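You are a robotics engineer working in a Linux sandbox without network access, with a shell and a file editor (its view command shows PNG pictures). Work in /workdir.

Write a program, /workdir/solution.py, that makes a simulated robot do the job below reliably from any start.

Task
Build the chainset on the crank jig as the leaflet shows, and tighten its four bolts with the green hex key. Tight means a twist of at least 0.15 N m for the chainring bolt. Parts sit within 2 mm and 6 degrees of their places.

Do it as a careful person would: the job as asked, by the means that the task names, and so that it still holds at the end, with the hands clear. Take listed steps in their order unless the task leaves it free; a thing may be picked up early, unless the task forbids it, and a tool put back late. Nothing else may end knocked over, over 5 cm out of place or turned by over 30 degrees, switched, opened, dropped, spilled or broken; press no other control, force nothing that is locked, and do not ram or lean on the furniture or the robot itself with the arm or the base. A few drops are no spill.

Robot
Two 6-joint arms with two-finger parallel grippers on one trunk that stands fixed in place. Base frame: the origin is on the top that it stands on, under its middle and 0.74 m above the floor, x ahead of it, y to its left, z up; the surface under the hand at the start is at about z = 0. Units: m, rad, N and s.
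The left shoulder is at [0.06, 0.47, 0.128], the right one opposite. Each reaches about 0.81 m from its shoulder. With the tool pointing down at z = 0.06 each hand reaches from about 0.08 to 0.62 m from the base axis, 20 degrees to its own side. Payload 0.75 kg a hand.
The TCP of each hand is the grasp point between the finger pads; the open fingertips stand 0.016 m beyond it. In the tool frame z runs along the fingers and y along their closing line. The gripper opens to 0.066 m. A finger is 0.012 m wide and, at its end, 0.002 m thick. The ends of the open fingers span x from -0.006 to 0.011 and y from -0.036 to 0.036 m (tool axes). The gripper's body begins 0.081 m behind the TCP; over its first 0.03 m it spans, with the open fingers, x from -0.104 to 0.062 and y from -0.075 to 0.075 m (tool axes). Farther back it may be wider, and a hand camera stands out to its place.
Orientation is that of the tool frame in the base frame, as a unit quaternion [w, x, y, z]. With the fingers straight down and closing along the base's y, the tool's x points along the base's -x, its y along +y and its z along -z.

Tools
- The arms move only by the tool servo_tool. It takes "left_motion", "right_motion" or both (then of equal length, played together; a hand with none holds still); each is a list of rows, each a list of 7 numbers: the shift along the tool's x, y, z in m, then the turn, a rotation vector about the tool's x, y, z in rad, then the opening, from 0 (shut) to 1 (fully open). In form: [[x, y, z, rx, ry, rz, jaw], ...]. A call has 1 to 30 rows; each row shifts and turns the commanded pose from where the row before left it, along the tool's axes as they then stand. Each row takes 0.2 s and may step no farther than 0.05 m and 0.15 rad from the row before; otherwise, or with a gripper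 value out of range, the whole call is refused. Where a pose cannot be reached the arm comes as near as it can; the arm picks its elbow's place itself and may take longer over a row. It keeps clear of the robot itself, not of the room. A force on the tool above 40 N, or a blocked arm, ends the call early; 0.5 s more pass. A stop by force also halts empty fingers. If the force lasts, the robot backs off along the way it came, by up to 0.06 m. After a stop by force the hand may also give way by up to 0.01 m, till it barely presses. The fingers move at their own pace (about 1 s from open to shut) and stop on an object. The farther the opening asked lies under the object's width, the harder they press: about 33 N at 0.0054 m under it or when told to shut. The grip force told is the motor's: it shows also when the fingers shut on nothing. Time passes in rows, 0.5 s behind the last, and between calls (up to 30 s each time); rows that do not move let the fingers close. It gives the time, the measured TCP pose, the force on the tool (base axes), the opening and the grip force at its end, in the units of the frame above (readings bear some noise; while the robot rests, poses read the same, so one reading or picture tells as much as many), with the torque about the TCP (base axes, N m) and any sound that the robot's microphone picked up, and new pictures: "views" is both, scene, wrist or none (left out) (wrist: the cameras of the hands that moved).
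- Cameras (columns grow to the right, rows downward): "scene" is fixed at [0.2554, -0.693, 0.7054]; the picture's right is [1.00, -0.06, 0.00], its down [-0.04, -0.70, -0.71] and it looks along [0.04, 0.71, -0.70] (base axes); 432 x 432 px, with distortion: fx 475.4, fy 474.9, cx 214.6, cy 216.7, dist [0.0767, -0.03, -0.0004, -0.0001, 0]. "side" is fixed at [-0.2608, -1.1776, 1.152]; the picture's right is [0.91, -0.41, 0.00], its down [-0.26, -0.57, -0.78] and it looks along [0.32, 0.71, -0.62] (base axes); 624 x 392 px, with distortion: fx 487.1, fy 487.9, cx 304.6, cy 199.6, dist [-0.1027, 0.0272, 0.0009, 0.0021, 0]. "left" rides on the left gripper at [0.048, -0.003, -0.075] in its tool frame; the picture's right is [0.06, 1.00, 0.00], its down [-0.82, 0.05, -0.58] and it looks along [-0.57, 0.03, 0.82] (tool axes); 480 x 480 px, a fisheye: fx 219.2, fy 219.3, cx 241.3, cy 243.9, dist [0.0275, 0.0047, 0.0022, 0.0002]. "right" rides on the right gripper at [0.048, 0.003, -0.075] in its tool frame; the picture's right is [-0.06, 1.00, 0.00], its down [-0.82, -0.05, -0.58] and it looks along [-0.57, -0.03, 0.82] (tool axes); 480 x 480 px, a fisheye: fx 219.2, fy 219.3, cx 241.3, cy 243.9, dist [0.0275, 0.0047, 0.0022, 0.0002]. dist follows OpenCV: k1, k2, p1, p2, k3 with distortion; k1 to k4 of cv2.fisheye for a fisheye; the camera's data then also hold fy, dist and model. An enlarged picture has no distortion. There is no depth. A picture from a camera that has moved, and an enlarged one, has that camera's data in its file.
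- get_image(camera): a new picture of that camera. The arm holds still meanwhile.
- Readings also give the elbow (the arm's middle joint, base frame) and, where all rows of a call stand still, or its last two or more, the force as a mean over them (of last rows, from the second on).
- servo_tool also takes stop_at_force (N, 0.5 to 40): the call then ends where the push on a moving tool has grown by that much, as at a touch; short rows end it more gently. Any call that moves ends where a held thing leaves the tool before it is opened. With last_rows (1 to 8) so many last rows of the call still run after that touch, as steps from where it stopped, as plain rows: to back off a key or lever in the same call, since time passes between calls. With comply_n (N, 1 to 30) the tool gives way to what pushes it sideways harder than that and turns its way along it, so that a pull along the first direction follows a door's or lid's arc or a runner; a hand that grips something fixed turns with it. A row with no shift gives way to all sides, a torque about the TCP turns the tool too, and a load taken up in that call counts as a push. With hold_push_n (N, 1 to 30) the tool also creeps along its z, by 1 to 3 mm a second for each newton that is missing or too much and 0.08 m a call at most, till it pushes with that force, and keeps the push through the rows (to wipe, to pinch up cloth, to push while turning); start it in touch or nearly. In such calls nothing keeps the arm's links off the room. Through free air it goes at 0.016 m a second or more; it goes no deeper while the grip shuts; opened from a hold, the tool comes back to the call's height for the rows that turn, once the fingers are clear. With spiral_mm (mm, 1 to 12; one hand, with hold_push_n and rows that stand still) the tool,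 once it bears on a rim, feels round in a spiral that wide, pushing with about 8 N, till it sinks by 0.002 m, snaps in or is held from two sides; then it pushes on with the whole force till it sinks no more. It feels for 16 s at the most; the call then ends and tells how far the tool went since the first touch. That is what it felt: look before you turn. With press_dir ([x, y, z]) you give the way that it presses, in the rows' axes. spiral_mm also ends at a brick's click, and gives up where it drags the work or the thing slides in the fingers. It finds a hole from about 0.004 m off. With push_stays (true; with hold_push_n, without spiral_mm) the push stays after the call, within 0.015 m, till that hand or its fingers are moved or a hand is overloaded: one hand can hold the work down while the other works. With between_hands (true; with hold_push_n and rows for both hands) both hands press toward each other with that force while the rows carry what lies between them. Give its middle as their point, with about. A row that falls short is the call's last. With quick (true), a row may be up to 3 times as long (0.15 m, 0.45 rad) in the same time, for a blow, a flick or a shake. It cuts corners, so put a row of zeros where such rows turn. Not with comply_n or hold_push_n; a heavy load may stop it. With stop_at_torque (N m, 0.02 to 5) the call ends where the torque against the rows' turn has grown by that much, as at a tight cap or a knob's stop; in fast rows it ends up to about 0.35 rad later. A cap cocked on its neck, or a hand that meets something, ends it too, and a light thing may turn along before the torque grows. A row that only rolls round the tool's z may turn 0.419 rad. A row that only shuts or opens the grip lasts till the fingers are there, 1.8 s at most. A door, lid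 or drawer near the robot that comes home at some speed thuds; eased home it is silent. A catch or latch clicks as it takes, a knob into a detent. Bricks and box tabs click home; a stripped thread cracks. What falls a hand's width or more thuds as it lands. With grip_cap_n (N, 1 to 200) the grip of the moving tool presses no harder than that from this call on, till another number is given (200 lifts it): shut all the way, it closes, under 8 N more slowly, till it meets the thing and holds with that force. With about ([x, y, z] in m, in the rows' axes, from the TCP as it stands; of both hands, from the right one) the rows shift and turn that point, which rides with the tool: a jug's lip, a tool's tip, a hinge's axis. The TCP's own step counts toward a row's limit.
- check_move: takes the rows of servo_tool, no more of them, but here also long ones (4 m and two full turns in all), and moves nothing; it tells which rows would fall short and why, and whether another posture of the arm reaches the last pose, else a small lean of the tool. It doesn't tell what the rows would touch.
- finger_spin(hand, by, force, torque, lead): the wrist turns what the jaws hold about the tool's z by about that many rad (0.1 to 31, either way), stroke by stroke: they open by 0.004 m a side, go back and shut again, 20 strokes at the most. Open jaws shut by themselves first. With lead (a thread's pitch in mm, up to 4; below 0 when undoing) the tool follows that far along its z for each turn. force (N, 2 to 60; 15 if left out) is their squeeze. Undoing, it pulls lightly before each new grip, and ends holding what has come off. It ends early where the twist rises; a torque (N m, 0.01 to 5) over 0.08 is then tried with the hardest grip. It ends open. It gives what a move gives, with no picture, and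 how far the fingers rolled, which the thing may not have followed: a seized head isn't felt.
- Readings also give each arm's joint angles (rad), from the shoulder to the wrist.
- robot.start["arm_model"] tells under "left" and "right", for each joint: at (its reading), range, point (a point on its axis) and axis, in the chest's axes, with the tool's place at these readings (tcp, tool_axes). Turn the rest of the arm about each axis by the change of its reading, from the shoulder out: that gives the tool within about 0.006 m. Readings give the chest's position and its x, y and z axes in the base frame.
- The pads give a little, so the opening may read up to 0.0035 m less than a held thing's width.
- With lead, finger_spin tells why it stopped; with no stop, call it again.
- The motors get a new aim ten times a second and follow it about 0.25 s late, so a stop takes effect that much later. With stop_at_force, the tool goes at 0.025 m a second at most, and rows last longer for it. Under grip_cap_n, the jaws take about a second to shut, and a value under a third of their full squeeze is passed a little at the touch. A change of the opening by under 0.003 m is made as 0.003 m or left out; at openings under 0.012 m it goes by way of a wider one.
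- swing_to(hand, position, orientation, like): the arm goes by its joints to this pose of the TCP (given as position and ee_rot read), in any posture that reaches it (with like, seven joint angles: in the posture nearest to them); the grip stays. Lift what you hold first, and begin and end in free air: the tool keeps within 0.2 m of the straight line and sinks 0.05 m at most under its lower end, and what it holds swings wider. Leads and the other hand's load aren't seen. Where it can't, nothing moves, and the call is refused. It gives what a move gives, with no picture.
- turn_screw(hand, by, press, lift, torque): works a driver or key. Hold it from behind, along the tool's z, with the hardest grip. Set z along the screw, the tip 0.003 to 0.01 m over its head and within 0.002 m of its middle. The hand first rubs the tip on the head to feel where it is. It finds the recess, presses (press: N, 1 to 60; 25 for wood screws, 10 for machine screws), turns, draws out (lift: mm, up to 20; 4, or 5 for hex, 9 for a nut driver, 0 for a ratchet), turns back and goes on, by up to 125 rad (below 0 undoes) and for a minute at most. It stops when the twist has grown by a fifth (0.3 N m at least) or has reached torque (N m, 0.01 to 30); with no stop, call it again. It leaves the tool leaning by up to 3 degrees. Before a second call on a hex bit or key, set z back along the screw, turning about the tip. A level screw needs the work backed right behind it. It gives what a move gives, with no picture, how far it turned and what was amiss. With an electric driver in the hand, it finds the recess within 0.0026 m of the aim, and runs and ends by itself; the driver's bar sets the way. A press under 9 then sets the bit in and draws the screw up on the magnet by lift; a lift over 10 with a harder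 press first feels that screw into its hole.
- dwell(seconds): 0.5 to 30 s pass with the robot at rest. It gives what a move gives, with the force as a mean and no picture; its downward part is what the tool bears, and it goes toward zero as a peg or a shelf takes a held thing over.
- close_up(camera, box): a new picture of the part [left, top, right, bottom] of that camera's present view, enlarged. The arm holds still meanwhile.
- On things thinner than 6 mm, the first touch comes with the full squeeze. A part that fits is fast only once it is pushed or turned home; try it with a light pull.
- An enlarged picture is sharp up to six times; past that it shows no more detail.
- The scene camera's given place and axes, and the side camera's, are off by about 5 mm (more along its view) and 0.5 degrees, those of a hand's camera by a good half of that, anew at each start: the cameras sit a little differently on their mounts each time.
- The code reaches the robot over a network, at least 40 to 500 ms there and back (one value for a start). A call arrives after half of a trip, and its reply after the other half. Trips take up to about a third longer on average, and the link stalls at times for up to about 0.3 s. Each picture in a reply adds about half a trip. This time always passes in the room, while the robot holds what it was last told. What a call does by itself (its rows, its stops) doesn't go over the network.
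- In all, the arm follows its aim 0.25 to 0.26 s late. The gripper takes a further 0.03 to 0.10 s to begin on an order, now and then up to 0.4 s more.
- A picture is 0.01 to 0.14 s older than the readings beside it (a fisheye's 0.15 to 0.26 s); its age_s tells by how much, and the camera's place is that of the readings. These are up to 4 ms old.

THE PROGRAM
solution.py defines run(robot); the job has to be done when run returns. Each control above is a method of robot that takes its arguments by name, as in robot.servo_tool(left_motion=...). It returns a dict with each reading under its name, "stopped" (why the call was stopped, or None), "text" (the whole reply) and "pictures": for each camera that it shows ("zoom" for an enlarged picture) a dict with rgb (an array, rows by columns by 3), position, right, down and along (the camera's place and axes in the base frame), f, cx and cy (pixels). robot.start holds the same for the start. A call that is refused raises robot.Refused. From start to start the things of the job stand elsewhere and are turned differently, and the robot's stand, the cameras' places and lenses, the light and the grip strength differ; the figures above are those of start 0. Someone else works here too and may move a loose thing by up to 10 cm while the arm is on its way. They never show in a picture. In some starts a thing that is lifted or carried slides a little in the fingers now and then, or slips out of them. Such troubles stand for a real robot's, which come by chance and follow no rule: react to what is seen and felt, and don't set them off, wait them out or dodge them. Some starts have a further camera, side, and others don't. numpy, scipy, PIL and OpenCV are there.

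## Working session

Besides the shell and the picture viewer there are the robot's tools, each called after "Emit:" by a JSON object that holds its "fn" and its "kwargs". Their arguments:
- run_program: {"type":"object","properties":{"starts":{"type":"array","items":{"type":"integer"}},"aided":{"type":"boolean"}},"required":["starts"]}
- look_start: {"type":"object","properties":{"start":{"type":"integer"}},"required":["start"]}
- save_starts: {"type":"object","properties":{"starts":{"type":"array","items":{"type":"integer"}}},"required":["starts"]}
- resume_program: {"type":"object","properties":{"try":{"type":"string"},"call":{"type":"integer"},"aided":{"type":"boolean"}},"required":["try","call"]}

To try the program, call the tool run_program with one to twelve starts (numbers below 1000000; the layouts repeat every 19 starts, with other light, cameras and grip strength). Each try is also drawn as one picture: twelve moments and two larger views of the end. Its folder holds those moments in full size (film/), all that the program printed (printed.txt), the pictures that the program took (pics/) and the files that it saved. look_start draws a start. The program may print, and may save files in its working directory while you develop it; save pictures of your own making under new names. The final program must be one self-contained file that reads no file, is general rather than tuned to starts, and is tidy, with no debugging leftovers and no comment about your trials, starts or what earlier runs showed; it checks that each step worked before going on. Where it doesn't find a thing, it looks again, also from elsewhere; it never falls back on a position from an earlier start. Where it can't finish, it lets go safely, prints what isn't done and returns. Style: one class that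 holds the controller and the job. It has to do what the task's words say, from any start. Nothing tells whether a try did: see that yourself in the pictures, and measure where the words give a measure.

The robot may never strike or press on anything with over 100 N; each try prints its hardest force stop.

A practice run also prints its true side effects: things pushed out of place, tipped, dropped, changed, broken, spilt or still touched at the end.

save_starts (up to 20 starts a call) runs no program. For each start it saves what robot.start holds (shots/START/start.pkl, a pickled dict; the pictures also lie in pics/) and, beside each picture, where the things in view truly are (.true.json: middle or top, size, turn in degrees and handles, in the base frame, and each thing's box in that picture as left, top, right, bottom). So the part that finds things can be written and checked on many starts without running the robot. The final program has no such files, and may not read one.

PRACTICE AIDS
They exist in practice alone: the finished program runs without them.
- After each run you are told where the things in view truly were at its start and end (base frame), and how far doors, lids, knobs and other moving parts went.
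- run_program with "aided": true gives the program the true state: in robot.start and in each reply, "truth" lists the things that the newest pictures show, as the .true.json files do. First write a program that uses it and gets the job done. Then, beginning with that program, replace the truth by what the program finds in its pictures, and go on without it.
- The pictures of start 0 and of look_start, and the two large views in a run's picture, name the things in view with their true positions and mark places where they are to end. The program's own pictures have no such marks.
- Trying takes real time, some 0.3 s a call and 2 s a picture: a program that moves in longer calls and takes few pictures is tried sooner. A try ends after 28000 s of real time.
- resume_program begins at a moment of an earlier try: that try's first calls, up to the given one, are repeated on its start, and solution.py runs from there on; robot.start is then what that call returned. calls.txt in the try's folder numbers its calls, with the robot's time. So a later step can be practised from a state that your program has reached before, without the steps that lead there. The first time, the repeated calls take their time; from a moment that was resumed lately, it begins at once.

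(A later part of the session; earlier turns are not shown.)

View /workdir/pics/sheet144.png

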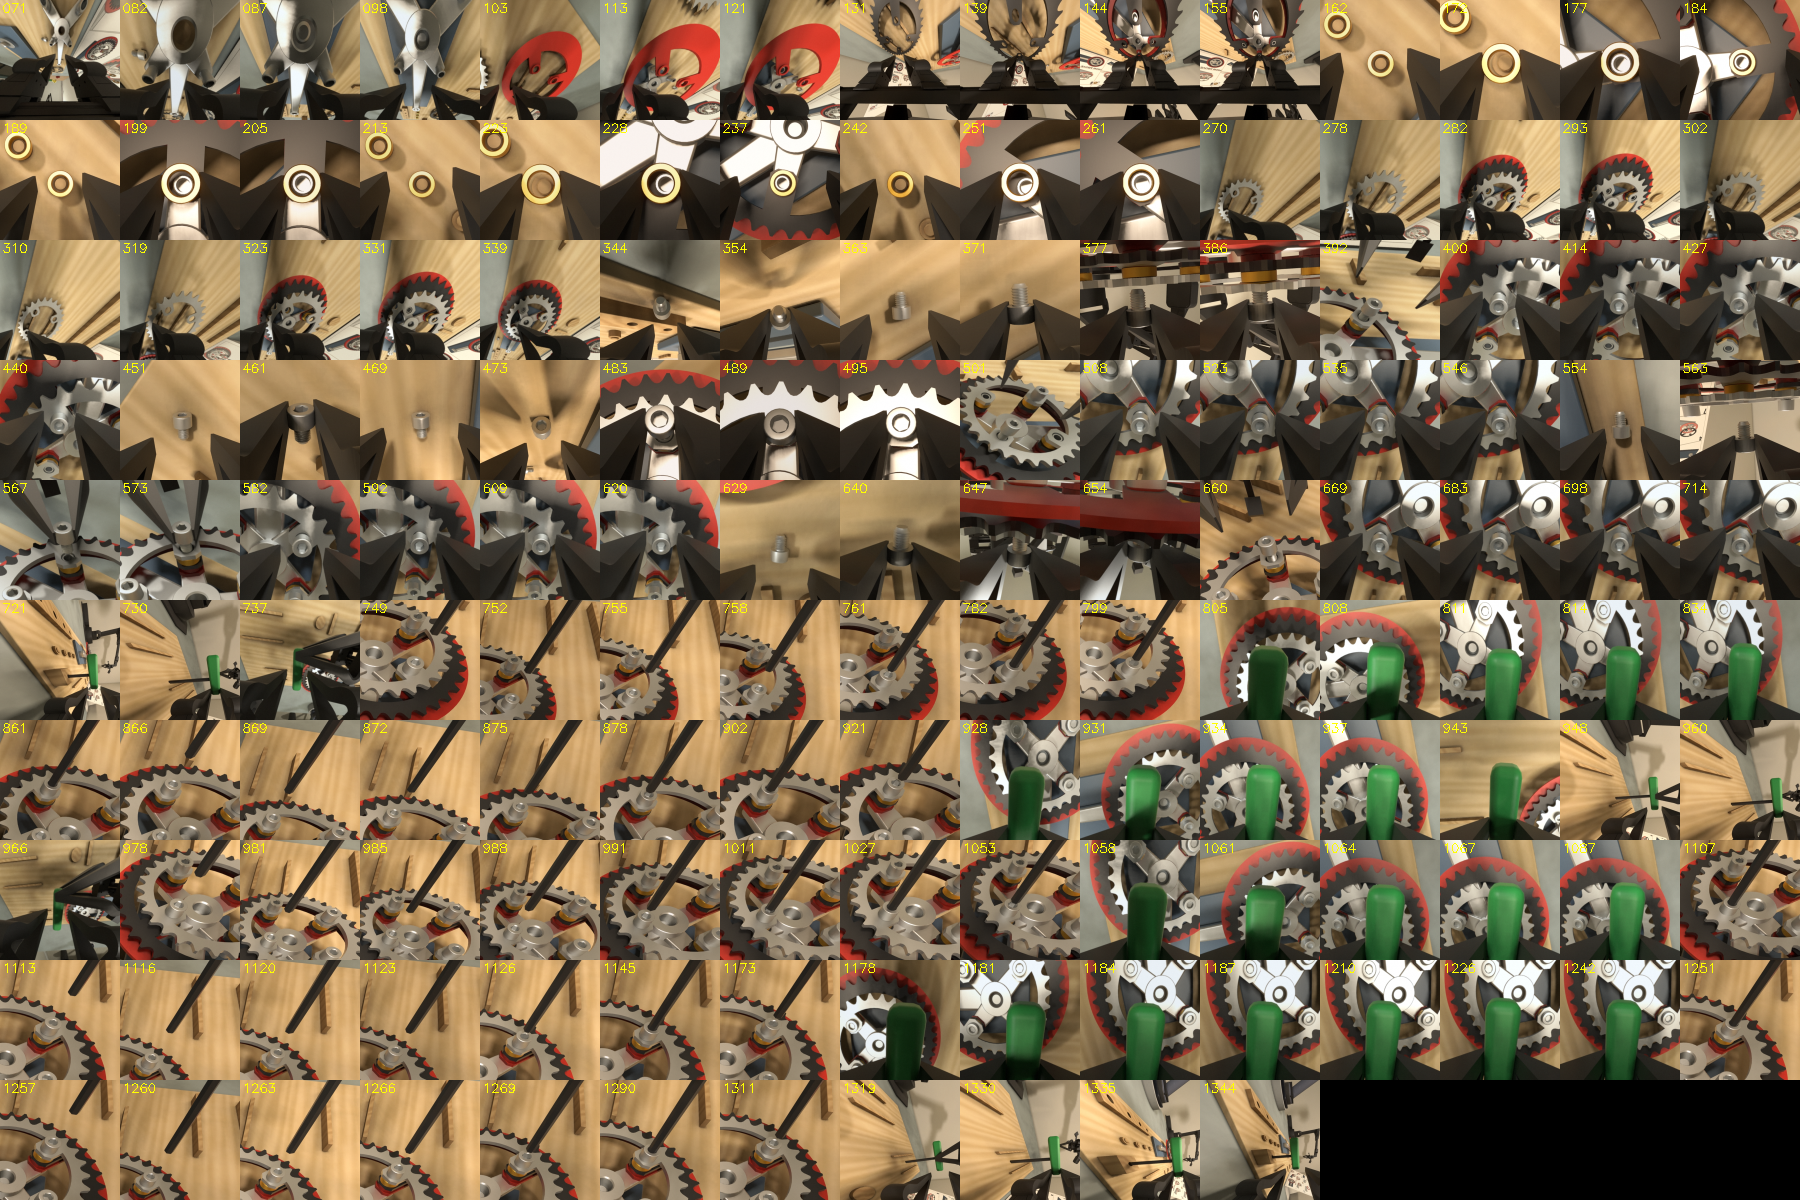

